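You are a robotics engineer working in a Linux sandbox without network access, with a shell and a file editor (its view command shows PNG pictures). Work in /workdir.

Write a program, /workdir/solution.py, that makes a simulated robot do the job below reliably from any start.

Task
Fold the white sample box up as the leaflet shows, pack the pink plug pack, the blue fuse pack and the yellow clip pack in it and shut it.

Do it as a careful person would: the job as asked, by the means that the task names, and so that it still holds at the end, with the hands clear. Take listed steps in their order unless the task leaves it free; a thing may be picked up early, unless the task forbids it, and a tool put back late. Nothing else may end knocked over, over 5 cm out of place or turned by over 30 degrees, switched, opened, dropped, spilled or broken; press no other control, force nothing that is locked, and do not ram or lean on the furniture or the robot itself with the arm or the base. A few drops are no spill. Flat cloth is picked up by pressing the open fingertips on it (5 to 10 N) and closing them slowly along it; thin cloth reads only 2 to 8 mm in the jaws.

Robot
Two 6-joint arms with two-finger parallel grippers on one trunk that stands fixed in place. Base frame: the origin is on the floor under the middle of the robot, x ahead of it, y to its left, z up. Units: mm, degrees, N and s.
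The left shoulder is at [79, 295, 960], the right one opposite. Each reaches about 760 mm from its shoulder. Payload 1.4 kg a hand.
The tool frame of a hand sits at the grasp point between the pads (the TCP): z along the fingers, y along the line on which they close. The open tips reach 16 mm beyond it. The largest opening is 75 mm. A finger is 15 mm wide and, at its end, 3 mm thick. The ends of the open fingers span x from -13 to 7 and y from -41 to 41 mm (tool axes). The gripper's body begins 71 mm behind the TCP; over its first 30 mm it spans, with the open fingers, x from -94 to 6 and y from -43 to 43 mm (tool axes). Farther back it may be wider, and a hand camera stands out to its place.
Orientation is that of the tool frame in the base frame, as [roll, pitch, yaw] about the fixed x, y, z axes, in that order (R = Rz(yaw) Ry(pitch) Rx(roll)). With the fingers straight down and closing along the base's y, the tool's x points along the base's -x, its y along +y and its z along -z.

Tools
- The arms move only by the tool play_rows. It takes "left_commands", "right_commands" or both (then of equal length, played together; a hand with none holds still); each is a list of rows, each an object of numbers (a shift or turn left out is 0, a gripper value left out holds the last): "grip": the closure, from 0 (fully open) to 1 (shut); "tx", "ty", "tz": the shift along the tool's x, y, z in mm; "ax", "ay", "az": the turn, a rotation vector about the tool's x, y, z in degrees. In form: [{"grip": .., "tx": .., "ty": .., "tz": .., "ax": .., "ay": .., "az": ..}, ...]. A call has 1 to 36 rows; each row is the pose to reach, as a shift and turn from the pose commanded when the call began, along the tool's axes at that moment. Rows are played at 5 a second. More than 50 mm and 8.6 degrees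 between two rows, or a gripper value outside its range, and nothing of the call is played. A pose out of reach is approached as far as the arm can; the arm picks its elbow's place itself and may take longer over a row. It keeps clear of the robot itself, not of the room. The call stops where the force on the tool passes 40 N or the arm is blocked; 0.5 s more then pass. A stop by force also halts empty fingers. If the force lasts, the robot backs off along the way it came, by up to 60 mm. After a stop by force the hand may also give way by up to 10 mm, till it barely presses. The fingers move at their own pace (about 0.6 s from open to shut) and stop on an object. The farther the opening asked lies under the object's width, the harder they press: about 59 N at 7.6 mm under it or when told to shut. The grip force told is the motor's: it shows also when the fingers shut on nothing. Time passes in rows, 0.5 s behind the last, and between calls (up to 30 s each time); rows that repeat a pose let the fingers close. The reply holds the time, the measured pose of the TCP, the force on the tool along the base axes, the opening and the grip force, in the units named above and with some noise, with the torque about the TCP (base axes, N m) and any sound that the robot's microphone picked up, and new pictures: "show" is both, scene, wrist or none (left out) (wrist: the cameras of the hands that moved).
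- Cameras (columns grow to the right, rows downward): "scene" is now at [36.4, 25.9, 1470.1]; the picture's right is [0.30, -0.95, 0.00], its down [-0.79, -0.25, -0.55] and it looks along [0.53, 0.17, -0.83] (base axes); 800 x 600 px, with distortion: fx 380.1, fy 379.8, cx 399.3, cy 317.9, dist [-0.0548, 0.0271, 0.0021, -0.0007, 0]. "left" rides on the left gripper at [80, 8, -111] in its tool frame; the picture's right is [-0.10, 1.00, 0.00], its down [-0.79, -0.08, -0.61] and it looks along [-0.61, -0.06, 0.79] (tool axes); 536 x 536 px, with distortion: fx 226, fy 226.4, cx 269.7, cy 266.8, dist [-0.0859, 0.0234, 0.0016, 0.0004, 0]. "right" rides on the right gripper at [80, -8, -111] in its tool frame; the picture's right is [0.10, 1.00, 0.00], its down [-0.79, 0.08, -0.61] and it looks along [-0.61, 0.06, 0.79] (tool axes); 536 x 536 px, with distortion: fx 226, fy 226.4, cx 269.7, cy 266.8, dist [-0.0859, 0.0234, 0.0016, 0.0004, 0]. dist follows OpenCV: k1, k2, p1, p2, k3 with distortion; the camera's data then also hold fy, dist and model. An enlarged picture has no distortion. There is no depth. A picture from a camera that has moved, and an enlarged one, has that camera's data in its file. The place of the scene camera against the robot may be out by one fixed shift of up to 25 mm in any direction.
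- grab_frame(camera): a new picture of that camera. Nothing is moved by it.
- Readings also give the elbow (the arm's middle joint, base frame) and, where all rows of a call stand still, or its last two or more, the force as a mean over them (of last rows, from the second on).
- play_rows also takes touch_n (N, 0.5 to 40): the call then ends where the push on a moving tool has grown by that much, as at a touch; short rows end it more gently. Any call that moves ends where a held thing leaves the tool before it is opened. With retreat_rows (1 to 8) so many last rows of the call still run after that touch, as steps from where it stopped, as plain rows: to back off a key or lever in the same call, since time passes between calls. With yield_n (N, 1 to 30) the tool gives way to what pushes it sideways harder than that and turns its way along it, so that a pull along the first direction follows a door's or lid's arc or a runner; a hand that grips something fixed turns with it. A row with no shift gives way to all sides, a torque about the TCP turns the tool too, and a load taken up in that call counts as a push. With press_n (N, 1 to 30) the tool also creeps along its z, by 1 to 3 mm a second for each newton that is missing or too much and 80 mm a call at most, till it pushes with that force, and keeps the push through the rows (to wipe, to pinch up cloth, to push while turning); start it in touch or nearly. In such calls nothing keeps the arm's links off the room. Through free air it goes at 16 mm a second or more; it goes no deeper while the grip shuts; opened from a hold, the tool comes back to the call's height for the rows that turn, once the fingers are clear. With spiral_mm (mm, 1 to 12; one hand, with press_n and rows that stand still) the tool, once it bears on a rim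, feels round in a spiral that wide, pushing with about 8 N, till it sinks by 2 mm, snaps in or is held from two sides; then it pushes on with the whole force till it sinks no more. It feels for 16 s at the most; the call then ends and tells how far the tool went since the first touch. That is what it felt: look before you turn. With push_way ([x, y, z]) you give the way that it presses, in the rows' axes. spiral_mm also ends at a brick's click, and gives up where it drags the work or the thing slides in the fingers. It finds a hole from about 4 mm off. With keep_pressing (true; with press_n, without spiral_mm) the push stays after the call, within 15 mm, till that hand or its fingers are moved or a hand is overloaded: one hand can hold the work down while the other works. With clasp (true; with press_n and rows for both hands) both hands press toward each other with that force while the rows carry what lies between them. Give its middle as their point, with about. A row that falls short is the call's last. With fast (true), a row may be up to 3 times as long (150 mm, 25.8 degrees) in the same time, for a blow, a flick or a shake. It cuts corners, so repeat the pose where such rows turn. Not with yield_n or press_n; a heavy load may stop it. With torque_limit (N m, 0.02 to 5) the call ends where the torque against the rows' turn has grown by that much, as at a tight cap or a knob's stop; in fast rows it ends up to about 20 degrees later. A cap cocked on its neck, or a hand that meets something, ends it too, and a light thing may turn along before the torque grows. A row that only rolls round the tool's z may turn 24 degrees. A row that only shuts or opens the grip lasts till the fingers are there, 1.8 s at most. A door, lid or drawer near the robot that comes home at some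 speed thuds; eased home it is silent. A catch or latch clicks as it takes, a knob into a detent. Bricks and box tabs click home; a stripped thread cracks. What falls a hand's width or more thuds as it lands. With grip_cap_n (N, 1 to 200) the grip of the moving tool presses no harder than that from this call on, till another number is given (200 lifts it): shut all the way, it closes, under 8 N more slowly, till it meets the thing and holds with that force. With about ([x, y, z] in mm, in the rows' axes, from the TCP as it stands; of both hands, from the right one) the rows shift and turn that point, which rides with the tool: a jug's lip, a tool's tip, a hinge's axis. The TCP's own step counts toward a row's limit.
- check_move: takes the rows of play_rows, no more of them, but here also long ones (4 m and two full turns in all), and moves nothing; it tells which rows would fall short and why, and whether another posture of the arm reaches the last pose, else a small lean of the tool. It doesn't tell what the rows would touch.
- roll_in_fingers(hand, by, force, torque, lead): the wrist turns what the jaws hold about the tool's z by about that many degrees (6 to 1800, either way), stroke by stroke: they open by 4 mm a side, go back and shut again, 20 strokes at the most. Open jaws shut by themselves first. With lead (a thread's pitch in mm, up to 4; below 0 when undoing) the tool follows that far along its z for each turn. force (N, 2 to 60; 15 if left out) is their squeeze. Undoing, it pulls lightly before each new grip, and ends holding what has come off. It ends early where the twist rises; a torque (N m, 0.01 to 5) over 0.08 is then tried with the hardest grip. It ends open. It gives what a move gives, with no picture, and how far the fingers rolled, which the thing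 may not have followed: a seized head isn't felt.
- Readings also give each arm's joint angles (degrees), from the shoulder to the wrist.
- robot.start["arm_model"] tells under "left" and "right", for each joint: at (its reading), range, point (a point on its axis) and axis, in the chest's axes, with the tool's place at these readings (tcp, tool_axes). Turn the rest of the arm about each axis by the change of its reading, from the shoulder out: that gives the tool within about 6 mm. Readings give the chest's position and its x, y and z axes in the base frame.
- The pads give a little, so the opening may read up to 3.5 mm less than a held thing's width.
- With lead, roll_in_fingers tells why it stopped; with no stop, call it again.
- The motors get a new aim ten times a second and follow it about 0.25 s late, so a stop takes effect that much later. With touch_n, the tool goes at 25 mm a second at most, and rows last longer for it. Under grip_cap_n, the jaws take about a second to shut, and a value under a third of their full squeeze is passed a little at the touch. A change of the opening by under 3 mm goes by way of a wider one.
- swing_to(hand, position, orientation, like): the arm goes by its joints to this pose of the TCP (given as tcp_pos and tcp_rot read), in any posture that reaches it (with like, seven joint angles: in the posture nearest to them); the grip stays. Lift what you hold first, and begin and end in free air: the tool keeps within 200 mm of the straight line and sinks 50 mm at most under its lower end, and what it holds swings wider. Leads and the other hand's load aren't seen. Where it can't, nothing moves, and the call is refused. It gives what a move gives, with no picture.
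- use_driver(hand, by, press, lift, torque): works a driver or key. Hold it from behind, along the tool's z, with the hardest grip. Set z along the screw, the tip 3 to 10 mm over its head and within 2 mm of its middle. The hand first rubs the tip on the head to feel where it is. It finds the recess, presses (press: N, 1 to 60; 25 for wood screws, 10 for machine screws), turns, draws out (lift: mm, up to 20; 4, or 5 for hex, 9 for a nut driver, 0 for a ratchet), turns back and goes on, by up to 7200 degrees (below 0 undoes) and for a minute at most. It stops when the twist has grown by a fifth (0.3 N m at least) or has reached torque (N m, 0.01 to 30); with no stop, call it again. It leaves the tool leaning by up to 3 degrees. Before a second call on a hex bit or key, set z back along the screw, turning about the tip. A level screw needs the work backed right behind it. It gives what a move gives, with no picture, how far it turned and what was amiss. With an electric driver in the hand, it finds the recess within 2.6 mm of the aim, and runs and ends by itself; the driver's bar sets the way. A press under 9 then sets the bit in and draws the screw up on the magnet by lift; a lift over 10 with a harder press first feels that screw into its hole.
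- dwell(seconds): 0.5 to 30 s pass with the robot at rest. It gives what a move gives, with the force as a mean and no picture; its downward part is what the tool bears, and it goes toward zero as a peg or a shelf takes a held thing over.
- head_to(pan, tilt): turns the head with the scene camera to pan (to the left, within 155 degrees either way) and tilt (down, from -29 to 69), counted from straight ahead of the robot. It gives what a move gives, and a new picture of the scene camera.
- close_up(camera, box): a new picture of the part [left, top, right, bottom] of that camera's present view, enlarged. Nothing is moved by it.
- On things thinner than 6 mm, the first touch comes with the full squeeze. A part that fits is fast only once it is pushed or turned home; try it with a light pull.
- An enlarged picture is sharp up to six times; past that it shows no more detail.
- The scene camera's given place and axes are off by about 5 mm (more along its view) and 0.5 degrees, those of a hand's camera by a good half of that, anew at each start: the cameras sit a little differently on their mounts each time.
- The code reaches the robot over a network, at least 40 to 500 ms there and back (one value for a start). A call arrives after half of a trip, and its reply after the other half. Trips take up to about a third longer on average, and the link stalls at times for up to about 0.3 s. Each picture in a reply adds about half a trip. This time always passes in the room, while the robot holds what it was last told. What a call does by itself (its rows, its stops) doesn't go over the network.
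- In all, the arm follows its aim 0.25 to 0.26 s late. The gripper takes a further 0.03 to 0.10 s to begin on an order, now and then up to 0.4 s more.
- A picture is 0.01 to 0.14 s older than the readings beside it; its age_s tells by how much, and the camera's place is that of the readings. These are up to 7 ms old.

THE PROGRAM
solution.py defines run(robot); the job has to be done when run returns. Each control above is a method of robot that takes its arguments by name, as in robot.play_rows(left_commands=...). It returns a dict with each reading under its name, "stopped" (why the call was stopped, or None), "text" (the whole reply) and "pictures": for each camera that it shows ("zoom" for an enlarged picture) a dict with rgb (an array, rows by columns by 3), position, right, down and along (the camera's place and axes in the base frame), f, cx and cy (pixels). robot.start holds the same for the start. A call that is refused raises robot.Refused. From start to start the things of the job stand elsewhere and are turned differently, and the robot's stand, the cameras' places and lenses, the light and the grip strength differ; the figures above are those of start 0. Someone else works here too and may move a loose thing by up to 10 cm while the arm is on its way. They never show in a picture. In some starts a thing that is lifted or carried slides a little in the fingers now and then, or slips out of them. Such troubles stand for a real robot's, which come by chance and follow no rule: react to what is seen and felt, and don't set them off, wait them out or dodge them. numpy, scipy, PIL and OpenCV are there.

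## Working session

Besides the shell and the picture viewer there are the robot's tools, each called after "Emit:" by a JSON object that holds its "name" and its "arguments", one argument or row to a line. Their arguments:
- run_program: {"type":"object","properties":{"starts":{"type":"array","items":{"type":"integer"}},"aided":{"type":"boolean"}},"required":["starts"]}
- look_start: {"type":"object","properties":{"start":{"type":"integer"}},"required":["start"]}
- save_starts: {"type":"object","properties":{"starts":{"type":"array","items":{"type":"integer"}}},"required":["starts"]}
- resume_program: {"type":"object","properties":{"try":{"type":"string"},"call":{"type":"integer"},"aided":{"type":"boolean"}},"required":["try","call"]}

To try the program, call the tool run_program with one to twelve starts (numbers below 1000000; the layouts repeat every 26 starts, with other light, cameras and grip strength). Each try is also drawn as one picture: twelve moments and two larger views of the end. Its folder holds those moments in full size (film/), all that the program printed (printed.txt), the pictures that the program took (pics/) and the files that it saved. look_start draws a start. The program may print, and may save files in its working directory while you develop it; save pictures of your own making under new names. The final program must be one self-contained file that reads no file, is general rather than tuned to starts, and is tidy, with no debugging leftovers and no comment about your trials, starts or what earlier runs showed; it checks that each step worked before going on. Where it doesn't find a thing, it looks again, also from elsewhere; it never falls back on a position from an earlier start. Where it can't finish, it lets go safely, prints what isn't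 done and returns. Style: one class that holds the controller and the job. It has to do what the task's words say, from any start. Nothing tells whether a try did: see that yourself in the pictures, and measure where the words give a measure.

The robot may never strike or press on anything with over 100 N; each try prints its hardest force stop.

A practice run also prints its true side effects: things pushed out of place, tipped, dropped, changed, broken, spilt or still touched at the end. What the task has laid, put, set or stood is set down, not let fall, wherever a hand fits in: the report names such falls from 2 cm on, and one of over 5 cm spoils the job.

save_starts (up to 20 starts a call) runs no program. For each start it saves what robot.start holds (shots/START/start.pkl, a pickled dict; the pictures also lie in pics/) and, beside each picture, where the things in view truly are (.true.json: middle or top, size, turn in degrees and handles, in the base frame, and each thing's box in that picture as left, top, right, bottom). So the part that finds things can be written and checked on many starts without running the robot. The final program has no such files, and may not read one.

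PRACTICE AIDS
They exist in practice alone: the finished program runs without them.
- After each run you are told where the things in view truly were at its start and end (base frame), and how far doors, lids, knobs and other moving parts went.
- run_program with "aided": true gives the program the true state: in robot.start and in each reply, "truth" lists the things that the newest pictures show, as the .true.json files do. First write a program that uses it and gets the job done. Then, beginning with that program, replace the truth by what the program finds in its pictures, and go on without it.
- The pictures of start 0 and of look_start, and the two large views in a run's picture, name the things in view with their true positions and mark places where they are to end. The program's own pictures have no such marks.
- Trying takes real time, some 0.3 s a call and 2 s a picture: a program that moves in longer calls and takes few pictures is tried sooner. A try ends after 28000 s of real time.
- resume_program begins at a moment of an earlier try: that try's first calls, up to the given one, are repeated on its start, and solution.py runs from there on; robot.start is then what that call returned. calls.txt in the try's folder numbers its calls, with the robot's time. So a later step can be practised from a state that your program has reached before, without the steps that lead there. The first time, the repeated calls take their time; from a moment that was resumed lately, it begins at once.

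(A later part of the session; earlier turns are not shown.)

View /workdir/pics/m.jpg

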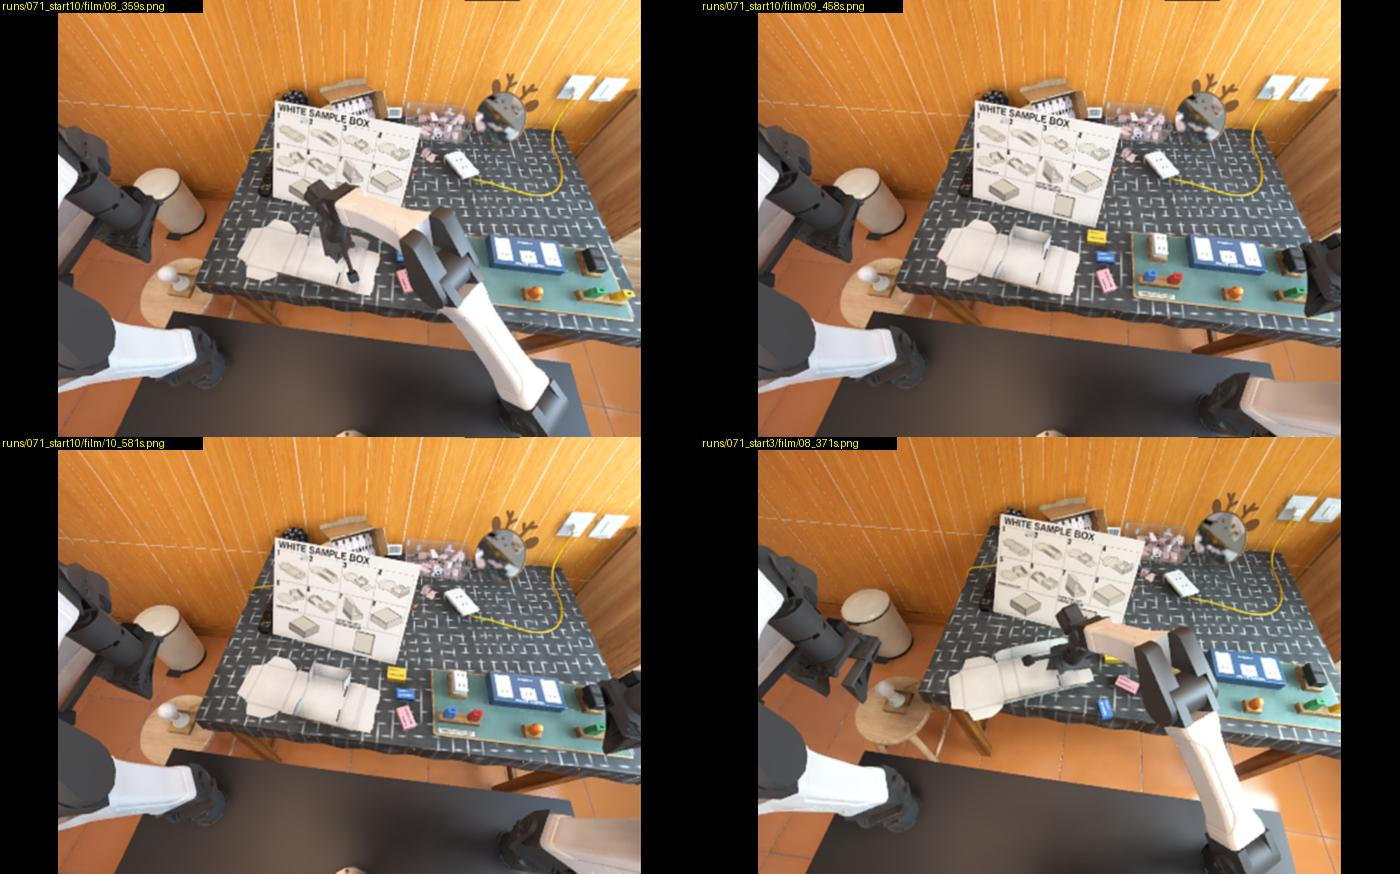

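```bash
cd /workdir && ls && wc -l src/*.py && cat b && cat ed.py && cat st.py
```

```text
a_.py
b
ba.pkl
ba.py
ba2.py
build.py
cal2.py
core.py
dev.py
dry.py
ed.py
exp
kin.py
lg
log.txt
mont.py
off.py
pics
pl.py
rect.py
replay.py
runs
shots
solution.py
src
src_ctx6
src_ctx7
st.py
start0
stiff.py
vt.py
vt2.py
vt3.py
wm
  204 src/00_head.py
  161 src/10_arm.py
  120 src/15_room.py
  246 src/20_see.py
  136 src/25_look.py
   70 src/30_hold.py
   69 src/35_shift.py
  120 src/40_fold.py
   55 src/45_ears.py
   67 src/50_front.py
  112 src/90_dev.py
 1360 total
#!/bin/sh
# ./b eN [run call] [grep]
cd /workdir; rm -f /tmp/dry/*
if [ -n "$2" ] && [ "$2" != - ]; then
 d=$(ls -d runs/$2_*); f=/tmp/state.pkl; python3 -c "
import pickle
g=open('$d/states.pkl','rb'); r=None
try:
    while True:
        k,s=pickle.load(g)
        if k==$3: r=s
except EOFError: open('$f','wb').write(r)
" || exit 1
 python3 build.py exp/$1.py $f
else python3 build.py exp/$1.py; fi && python3 dry.py $4
def sub(p,*pairs):
    import glob
    p=glob.glob('/workdir/src/%s*.py'%p)[0] if len(p)==2 else p
    s=open(p).read()
    for a,b in pairs:
        assert s.count(a)==1,(p,a,s.count(a)); s=s.replace(a,b)
    open(p,'w').write(s)
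def cut(p,a,b,new):
    import glob
    p=glob.glob('/workdir/src/%s*.py'%p)[0] if len(p)==2 else p
    s=open(p).read(); assert s.count(a)==1,(a,s.count(a)); i=s.index(a); k=s.index(b,i+1) if b else len(s)
    open(p,'w').write(s[:i]+new+s[k:])
from core import *
import pickle,re,glob
np.set_printoptions(precision=1,suppress=True,linewidth=200)
def states(d):
    g=open(d+'/states.pkl','rb'); o={}
    try:
        while True:
            k,s=pickle.load(g); o[k]=s
    except EOFError: return o
def load(s,cls=BoxJob):
    j=cls.__new__(cls); j.__dict__.update(pickle.loads(s)); j.reading=j.saved_reading; return j
```

```bash
cd /workdir && cat src/00_head.py src/10_arm.py
```

```text
"""Fold the white sample box, pack the three packs in it and shut it.

Frames: "base" is the robot's; "table" lies in the table top where the flat blank was first seen; "box" rides
on the underside of the box's floor, with y toward the lid and z up. Units are mm, degrees and N.
"""
from functools import cache
from itertools import product

import cv2
import numpy as np
from numpy.linalg import inv, norm
from scipy.ndimage import map_coordinates
from scipy.optimize import least_squares
from scipy.spatial.transform import Rotation

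HANDS = ("left", "right")

# The arm's links, and its joints' ranges from the shoulder to the wrist.
SHOULDER_OUT, UPPER_ARM, FOREARM, ELBOW_BEND, WRIST_LINK = 20.0, 264.0, 252.2, 13.76, 74.0
WRIST_TO_TCP = np.array([44.0, 0.0, 166.3])
JOINT_LOW = np.array([-140.0, -88.0, 26.0, -88.0, -88.0, -118.0])
JOINT_HIGH = np.array([140.0, 118.0, 175.0, 88.0, 88.0, 118.0])
JOINT_STIFFNESS = np.array([70.0, 70.0, 45.0, 12.5, 10.5, 10.5])  # N m / rad
JOINT_LAG = np.array([0.16, 0.32, 0.28, 0.24, 0.3, 0.27])  # by which friction keeps a joint short of its aim
MOST_GIVE = 102.0  # a call that ends with the hand much farther than this from its aim counts as blocked
PASSING_GIVE = 160.0
MOST_ROWS = 36
ELBOW_STEPS = (9.0, 18.0)  # a row's most for a stretched and for a bent elbow; faster, its friction reads as a force
DOWN = np.diag([-1.0, 1.0, -1.0])
TRUNK_FRONT, TRUNK_TOP = 168.0, 875.0
FULL_OPENING = 75.0
TIP = 16.0  # how far the fingertips reach beyond the TCP

# The blank: each panel's parent, a point on its crease, the crease's axis, and its outline when flat.
CARD = 3.0
CREASE_MOMENT = 1.55  # N mm that bend one mm of crease
PANELS = {
    "floor": (None, (0, 0), (1, 0), [(-71.5, -61.5), (71.5, -61.5), (71.5, 61.5), (-71.5, 61.5)]),
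    "front": ("floor", (0, -61.5), (-1, 0), [(-72.8, -61.5), (-72.8, -104.6), (72.8, -104.6), (72.8, -61.5)]),
    "rim": ("front", (0, -104.6), (-1, 0), [(-68.7, -104.6), (-68.7, -111.3), (68.7, -111.3), (68.7, -104.6)]),
    "inner": ("rim", (0, -111.3), (-1, 0),
              [(-68.7, -111.3), (-66, -151.1), (-56.7, -151.1), (-54.7, -154), (-23.7, -154), (-21.7, -151.1),
               (21.7, -151.1), (23.7, -154), (54.7, -154), (56.7, -151.1), (66, -151.1), (68.7, -111.3)]),
    "back": ("floor", (0, 61.5), (1, 0), [(71.5, 61.5), (71.5, 104.7), (-71.5, 104.7), (-71.5, 61.5)]),
    "lid": ("back", (0, 104.7), (1, 0), [(67, 104.7), (67, 217.6), (-67, 217.6), (-67, 104.7)]),
    "flap": ("lid", (0, 217.6), (1, 0), [(62.3, 217.6), (50.7, 252), (-50.7, 252), (-62.3, 217.6)]),
}
for _side, _s in (("far", 1), ("near", -1)):
    for _name, _parent, _point, _axis, _outline in (
            ("side", "floor", (71.5, 0), (0, -1), [(71.5, -58.2), (114.5, -58.2), (114.5, 58.2), (71.5, 58.2)]),
            ("front ear", _side + " side", (94, -58.2), (-1, 0),
             [(75.6, -58.2), (75.6, -113), (103, -113), (112.6, -93), (112.6, -58.2)]),
            ("back ear", _side + " side", (94, 58.2), (1, 0),
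             [(112.6, 58.2), (112.6, 88), (103, 108.4), (75.6, 108.4), (75.6, 58.2)]),
            ("wing", "lid", (67, 161), (0, -1),
             [(67, 111), (74, 112.7), (80, 116.8), (87, 123.7), (94, 134.7), (102, 149), (102, 197.2), (67, 210.2)])):
        PANELS[_side + " " + _name] = (_parent, (_s * _point[0], _point[1]), (_axis[0], _s * _axis[1]),
                                       [(_s * x, y) for x, y in _outline][::_s])
SLOTS = [[(x, -56.5), (x, -52), (x + 37, -52), (x + 37, -56.5)] for x in (-57.5, 20.5)]

# How light things look; two that are only one step apart may look alike.
CUT, BACKGROUND, STEEP, LEVEL = range(4)

# Pinching a panel: its width and the places along its crease that suit; the forces down, inward and of the grip.
PINCHES = {"near side": (43, (0, 22, -22, 45, -45)), "far side": (43, (0, 22, -22, 45, -45)),
           "near wing": (35, (-10, 3, -27)), "far wing": (35, (10, -3, 27)),
           "flap": (34.4, (0, 20, -20, 38, -38)), "rim": (46.5, (0,))}
PINCH_PUSH, PINCH_PULL, PINCH_GRIP = 22.0, 10.0, 15.0
TILTS = (0, 15, -15, 30, -30)
EAR_SWEEP = 150.0

# Strokes across a crease: the inner fingertip's place (outward, up), the inward roll, the opening, the push (inward,
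# down), how near the hand has to come, and how many seconds it stays.
LOOSELY = 99.0


def by_outer_tip(out, up, roll, opening, *others):
    return out - opening * np.cos(np.radians(roll)), up - opening * np.sin(np.radians(roll)), roll, opening, *others


LIFT_FRONT = [(32, 42, -2, 0, 1.5, -4, 7, 0), (20, 53, 6, 0, 3, -3, 7, 0), (11, 59, 8, 0, 3.5, -2, 6, 0),
              (14, 55, 5, 44, 0, 0, LOOSELY, 1), (14, 90, -10, 44, 0, 0, LOOSELY, 0)]
ROLL_OVER = [by_outer_tip(*row) for row in (
    (70, 92, -20, 30, 0, 0, LOOSELY, 0), (85, 50, -48, 20, 0, 0, LOOSELY, 0), (58, 20, -50, 20, 0, 0, 3, 0),
    (40, 27, -50, 20, 2, 0, 6, 0), (25, 33, -50, 20, 3, -1, 7, 0), (14, 35, -50, 20, 4, -1, 7, 0), (5, 35, -48, 30, 5, 0, 4, 0),
    (3.5, 33, -40, 34, 5, 1, 3, 0), (3.5, 31.5, -28, 30.5, 4, 5, 3, 3), (3.5, 31, -12, 27, 3, 8, 4, 5),
    (3.5, 26, 0, 27, 2, 6, LOOSELY, 3), (3.5, 12, 0, 27, 1, 2, LOOSELY, 1), (2.5, 10, 0, 18, 1, 2, LOOSELY, 0.6),
    (2, 10, 0, 13, 1, 2, LOOSELY, 0.6), (-3, 10, 0, 0, 0, 2, LOOSELY, 2), (10, 12, 0, 30, 0, 0, LOOSELY, 0.6),
    (10, 60, 0, 30, 0, 0, LOOSELY, 0))]
PRESS_RIM = [(-3.8, 58, 0, 0, 0, 0, 1.5, 0), (-3.8, 50, 0, 0, 0, 0, 1.5, 0), (-3.8, 46, 0, 0, 0, 2, LOOSELY, 0),
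             (-3.8, 46, 0, 0, 0, 10, LOOSELY, 0.4), (-3.8, 46, 0, 0, 0, 22, LOOSELY, 1), (-3.8, 60, 0, 0, 0, 0, LOOSELY, 0)]
STRADDLES = {"front": ([(("right", "front", 1), [LIFT_FRONT[2], ROLL_OVER[2], ROLL_OVER[10], PRESS_RIM[0]])],
                       [(0, -135, 22), (0, 25, 0)])}


class Stuck(Exception):
    """A step that could not be done."""


class Astray(Stuck):
    """An attempt that was broken off; it may be made again after a new look."""


def other(hand):
    return HANDS[hand == "left"]


def turn(axis, angles):
    """The rotation about x, y or z by an angle, or by each of many."""
    k, angles = "xyz".index(axis), np.radians(angles)
    i, j = (k + 1) % 3, (k + 2) % 3
    matrix = np.zeros(np.shape(angles) + (3, 3))
    matrix[..., k, k], matrix[..., i, i], matrix[..., j, j] = 1.0, np.cos(angles), np.cos(angles)
    matrix[..., j, i], matrix[..., i, j] = np.sin(angles), -np.sin(angles)
    return matrix


def pose(position=(0, 0, 0), rotation=np.eye(3)):
    position, rotation = np.asarray(position, float), np.asarray(rotation, float)
    matrix = np.zeros(np.broadcast_shapes(position.shape[:-1], rotation.shape[:-2]) + (4, 4))
    matrix[..., :3, :3], matrix[..., :3, 3], matrix[..., 3, 3] = rotation, position, 1.0
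    return matrix


def from_step(step):
    """The pose of a shift and a rotation vector."""
    step = np.array(step, float)
    return pose(step[..., :3], Rotation.from_rotvec(step[..., 3:], degrees=True).as_matrix())


def to_step(matrix):
    return np.concatenate([matrix[..., :3, 3], Rotation.from_matrix(matrix[..., :3, :3]).as_rotvec(degrees=True)], -1)


def placed(points, rotation, point_in_tool):
    """The tool poses that bring a point of the tool to given points."""
    return pose(np.asarray(points, float) - (rotation @ np.asarray(point_in_tool, float)[..., None])[..., 0], rotation)


def apply(matrix, points):
    return np.asarray(points, float) @ matrix[:3, :3].T + matrix[:3, 3]


def unit(vectors):
    vectors = np.asarray(vectors, float)
    return vectors / np.maximum(norm(vectors, axis=-1, keepdims=True), 1e-9)


def moved_by(matrices, points):
    """Some points, as each of many poses moves them."""
    return np.asarray(points, float) @ np.swapaxes(matrices[..., :3, :3], -1, -2) + matrices[..., None, :3, 3]


def borders(outline):
    """The lines (a, b, c) around an outline's convex hull, with ax + by + c below zero inside."""
    corners = cv2.convexHull(np.float32(outline)[:, :2].copy())[:, 0].astype(float)
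    normals = unit(np.roll(corners, -1, 0) - corners)[:, ::-1] * [1, -1]
    return np.c_[normals, -(corners * normals).sum(1)]


def outside(outline, points):
    """How far points lie outside an outline's convex hull, seen from above."""
    lines = borders(outline)
    return (points[..., :2] @ lines[:, :2].T + lines[:, 2]).max(-1)


def apart(one, other):
    """How unlike two poses are, with a degree weighed like a millimetre."""
    return norm(to_step(inv(one) @ other))


PARKED = {"left": pose([230, 430, 1000], turn("z", -35) @ DOWN), "right": pose([230, -430, 1000], turn("z", 42) @ DOWN)}


class BoxJob:
    """The controller and the job."""

    def __init__(self, robot):
        self.robot = robot
        self.reading = robot.start
        chest = np.array(robot.start["chest position"])
        self.shoulder = {h: chest + [*robot.start["arm_model"][h]["point"][0][:2], 0.0] for h in HANDS}
        self.command = {h: self.read_pose(h) for h in HANDS}
        self.aimed = {h: self.inverse(h, self.command[h]) for h in HANDS}
        self.lead = {h: np.zeros(6) for h in HANDS}
        self.sag = {h: np.zeros(6) for h in HANDS}
        self.opening = {h: FULL_OPENING for h in HANDS}
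        self.holder = None
        self.unsure = set()
        self.joint_error = {h: np.zeros(6) for h in HANDS}
        self.arm_base = {h: pose() for h in HANDS}
        self.mount = {h: inv(self.read_pose(h)) @ self.camera_pose(robot.start["pictures"][h]) for h in HANDS}
        self.mount_error = {h: np.zeros(6) for h in HANDS}
        self.sightings = {h: [] for h in HANDS}
        self.sighted_at = {}
        self.tip_rays = {}
        self.scene = robot.start["pictures"]["scene"]
        self.scene_base = pose()
        self.table = pose()
        self.box = pose()
        self.angle = dict.fromkeys(PANELS, 0.0)
        self.ground = self.box_points()
        self.packs = {}

    # ---------------------------------------------------------------- the arms

    def read_pose(self, hand):
        roll, pitch, yaw = self.reading[hand + "_tcp_rot"]
        return pose(self.reading[hand + "_tcp_pos"], turn("z", yaw) @ turn("y", pitch) @ turn("x", roll))

    def forward(self, hand, joints):
        """The tool's pose in the base frame at these joint angles."""
        q = np.radians(joints)
        upper, fore, wrist = q[..., 1], q[..., 1] + q[..., 2] - np.radians(ELBOW_BEND), q[..., 1:4].sum(-1)
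        out = SHOULDER_OUT + UPPER_ARM * np.sin(upper) + FOREARM * np.sin(fore) + WRIST_LINK * np.sin(wrist)
        up = UPPER_ARM * np.cos(upper) + FOREARM * np.cos(fore) + WRIST_LINK * np.cos(wrist)
        rotation = (turn("z", joints[..., 0]) @ turn("y", np.degrees(wrist)) @ turn("x", joints[..., 4])
                    @ turn("z", joints[..., 5]))
        centre = self.shoulder[hand] + np.stack([out * np.cos(q[..., 0]), out * np.sin(q[..., 0]), up], -1)
        return pose(centre + rotation @ WRIST_TO_TCP, rotation)

    def inverse(self, hand, poses):
        """The joint angles for poses in the base frame; out of reach, the elbow leaves its range."""
        x, z = poses[..., :3, 0], poses[..., :3, 2]
        centre = poses[..., :3, 3] - poses[..., :3, :3] @ WRIST_TO_TCP - self.shoulder[hand]
        swing = np.arctan2(centre[..., 1], centre[..., 0])
        radial = np.stack([np.cos(swing), np.sin(swing), 0 * swing], -1)
        across = np.cross([0, 0, 1], radial)
        wrist = np.arctan2((z * radial).sum(-1), z[..., 2]) % (2 * np.pi)
        lean = -np.arcsin(np.clip((z * across).sum(-1), -1, 1))
        unrolled = unit(np.cross(across, z))
        roll = np.arctan2((np.cross(unrolled, x) * z).sum(-1), (unrolled * x).sum(-1))
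        out = (centre * radial).sum(-1) - SHOULDER_OUT - WRIST_LINK * np.sin(wrist)
        up = centre[..., 2] - WRIST_LINK * np.cos(wrist)
        stretch = (out ** 2 + up ** 2 - UPPER_ARM ** 2 - FOREARM ** 2) / (2 * UPPER_ARM * FOREARM)
        bend = np.arccos(np.clip(stretch, -1, 1)) - np.arccosh(np.maximum(stretch, 1))
        upper = np.arctan2(out, up) - np.arctan2(FOREARM * np.sin(bend), UPPER_ARM + FOREARM * np.cos(bend))
        elbow = bend + np.radians(ELBOW_BEND)
        return np.degrees(np.stack([swing, upper, elbow, wrist - upper - elbow, lean, roll], -1))

    def true_pose(self, hand, read):
        """Where the tool truly is in the table frame when the motors read this pose."""
        return self.arm_base[hand] @ self.forward(hand, self.inverse(hand, read) + self.joint_error[hand])

    def joints_for(self, hand, poses):
        return self.inverse(hand, inv(self.arm_base[hand]) @ poses) - self.joint_error[hand]

    @staticmethod
    def within_range(joints, margin):
        """The nearest joint angles that the arm can take; an overstretched arm is drawn in along itself."""
        joints = joints + np.maximum(JOINT_LOW[2] + margin - joints[..., 2:3], 0) * [0, -0.49, 1, -0.51, 0, 0]
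        return np.clip(joints, JOINT_LOW + margin, JOINT_HIGH - margin)

    def where(self, hand):
        return self.true_pose(hand, self.read_pose(hand))

    def aim(self, hand):
        return self.arm_base[hand] @ self.forward(hand, self.aimed[hand] + self.joint_error[hand])

    def force(self, hand):
        """The force on the tool along the box's axes."""
        force = self.reading.get(hand + "_mean force") or self.reading[hand + "_wrist_force"]
        return (self.table @ self.box)[:3, :3].T @ force

    def pushing(self, hand, tools, forces, point_in_tool=(0, 0, TIP), most=MOST_GIVE):
        """The poses to ask for so that the soft arm stays at poses and pushes with forces, both in the box frame."""
        frame = inv(self.box) @ self.arm_base[hand]
        joints = self.inverse(hand, inv(frame) @ tools)
        nudged = frame @ self.forward(hand, joints[..., None, :] + np.vstack([np.zeros(6), np.eye(6)]) * 0.01)
        tips = nudged[..., :3, 3] + (nudged[..., :3, :3] * np.asarray(point_in_tool)[..., None, None, :]).sum(-1)
        levers = (tips[..., 1:, :] - tips[..., :1, :]) / 1000 / np.radians(0.01)
        turns = (levers * np.asarray(forces, float)[..., None, :]).sum(-1) / JOINT_STIFFNESS
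        give = 950 * norm((levers * turns[..., None]).sum(-2), axis=-1, keepdims=True)
        return frame @ self.forward(hand, joints + np.degrees(turns) / np.maximum(give / most, 1))

    @staticmethod
    def spread(start, poses, step, angle=7.0):
        """Poses along straight lines through the given ones, at most a row apart."""
        rows = []
        for goal in poses:
            whole = to_step(inv(start) @ goal)
            count = max(1, int(np.ceil(max(norm(whole[:3]) / step, norm(whole[3:]) / angle) - 0.05)))
            rows += list(start @ from_step(np.outer(np.arange(1, count + 1) / count, whole)))
            start = goal
        return rows

    def rows_for(self, hand, tools, step, openings):
        """The motor poses and grips of the rows that lead through poses in the box frame.

        The motors are asked for a little more than the aim, against sag and friction; the last aim and lead are
        returned too.
        """
        rows, grips, last, aimed, lead = [self.command[hand]], [], self.aim(hand), self.aimed[hand], self.lead[hand]
        for tool, width in zip(self.box @ np.array(tools), np.broadcast_to(openings, len(tools))):
            for joints in self.within_range(self.joints_for(hand, np.array(self.spread(last, [tool], step))), 0.5):
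                parts = 1 + int(abs(joints - aimed)[2] / np.interp(joints[2], (40, 80), ELBOW_STEPS))
                for change in [(joints - aimed) / parts] * parts:
                    aimed = aimed + change
                    lead = lead + (JOINT_LAG * np.sign(change) - self.sag[hand] - lead) * (1 - np.exp(-abs(change)))
                    rows += self.spread(rows[-1], [self.forward(hand, aimed + lead)], 47.0, 8.1)
            grips, last = grips + [1 - float(width) / FULL_OPENING] * (len(rows) - 1 - len(grips)), tool
        return rows[1:], grips, aimed, lead

    def move(self, hand, tools, step=30.0, opening=None, rest=0, **options):
        """Lead a hand through poses in the box frame, with one opening or one for each; False if it was stopped."""
        rows, grips, aimed, lead = self.rows_for(hand, list(tools) or [inv(self.box) @ self.aim(hand)], step,
                                                 self.opening[hand] if opening is None else opening)
        rows, grips = np.array(rows + rows[-1:] * rest), grips + grips[-1:] * rest
        self.opening[hand] = (1 - grips[-1]) * FULL_OPENING
        for first in range(0, len(rows), MOST_ROWS):
            steps = to_step(inv(self.command[hand]) @ rows[first:first + MOST_ROWS]).tolist()
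            commands = [dict(zip(("tx", "ty", "tz", "ax", "ay", "az"), s), grip=g) for s, g in zip(steps, grips[first:])]
            self.reading = self.robot.play_rows(**{hand + "_commands": commands}, **options)
            self.command[hand], self.aimed[hand], self.lead[hand] = rows[first:first + MOST_ROWS][-1], aimed, lead
            if self.reading["stopped"] or hand + " hand out of reach" in self.reading["text"]:
                self.commanded(hand, self.read_pose(hand))
                self.unsure.add(hand)
            if self.reading["stopped"]:
                return False
        return True

    def push(self, hand, *course, **options):
        """Move a hand, and break the attempt off if it is stopped."""
        if not self.move(hand, *course, **options):
            raise Astray("the %s hand was stopped" % hand)

    def commanded(self, hand, command):
        self.command[hand], self.lead[hand] = command, -self.sag[hand]
        self.aimed[hand] = self.inverse(hand, command) + self.sag[hand]

    def swing(self, hand, goal):
        """Go by the joints to a pose in the base frame; False if the arm finds no way."""
        angles = Rotation.from_matrix(goal[:3, :3]).as_euler("xyz", degrees=True)
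        try:
            self.reading = self.robot.swing_to(hand=hand, position=goal[:3, 3].tolist(), orientation=angles.tolist())
        except self.robot.Refused:
            return False
        self.commanded(hand, self.read_pose(hand) if self.reading["stopped"] else goal)
        self.unsure.discard(hand)
        return True

    def regain(self, hand):
        """After a stop it isn't known which pose the rows count from; set it anew, a little higher."""
        for _ in range(3):
            joints = self.within_range(self.inverse(hand, pose([0, 0, 10]) @ self.read_pose(hand)), 3)
            if self.swing(hand, self.forward(hand, joints)):
                return
            self.move(hand, [pose([0, 0, 30]) @ inv(self.box) @ self.where(hand)])

    def tip(self, hand):
        """Where the middle between a hand's fingertips is in the box frame."""
        return apply(inv(self.box) @ self.where(hand), (0, 0, TIP))

    def settle(self, hand, within):
        """In free air, learn how the arm sags, and make up for what the fingertips are still off their aim."""
        for attempt in range(5):
            short = np.clip(self.aimed[hand] - self.inverse(hand, self.read_pose(hand)), -1, 1)
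            off = norm(apply(inv(self.box) @ self.aim(hand), (0, 0, TIP)) - self.tip(hand))
            self.sag[hand] = self.sag[hand] - 0.25 * short * (attempt == 0 and hand not in self.unsure)
            if off < within:
                return
            if off > 20 or hand in self.unsure:
                raise Astray("the %s hand did not get to its place" % hand)
            self.lead[hand] = self.lead[hand] + 0.8 * short
            self.move(hand, [])
```

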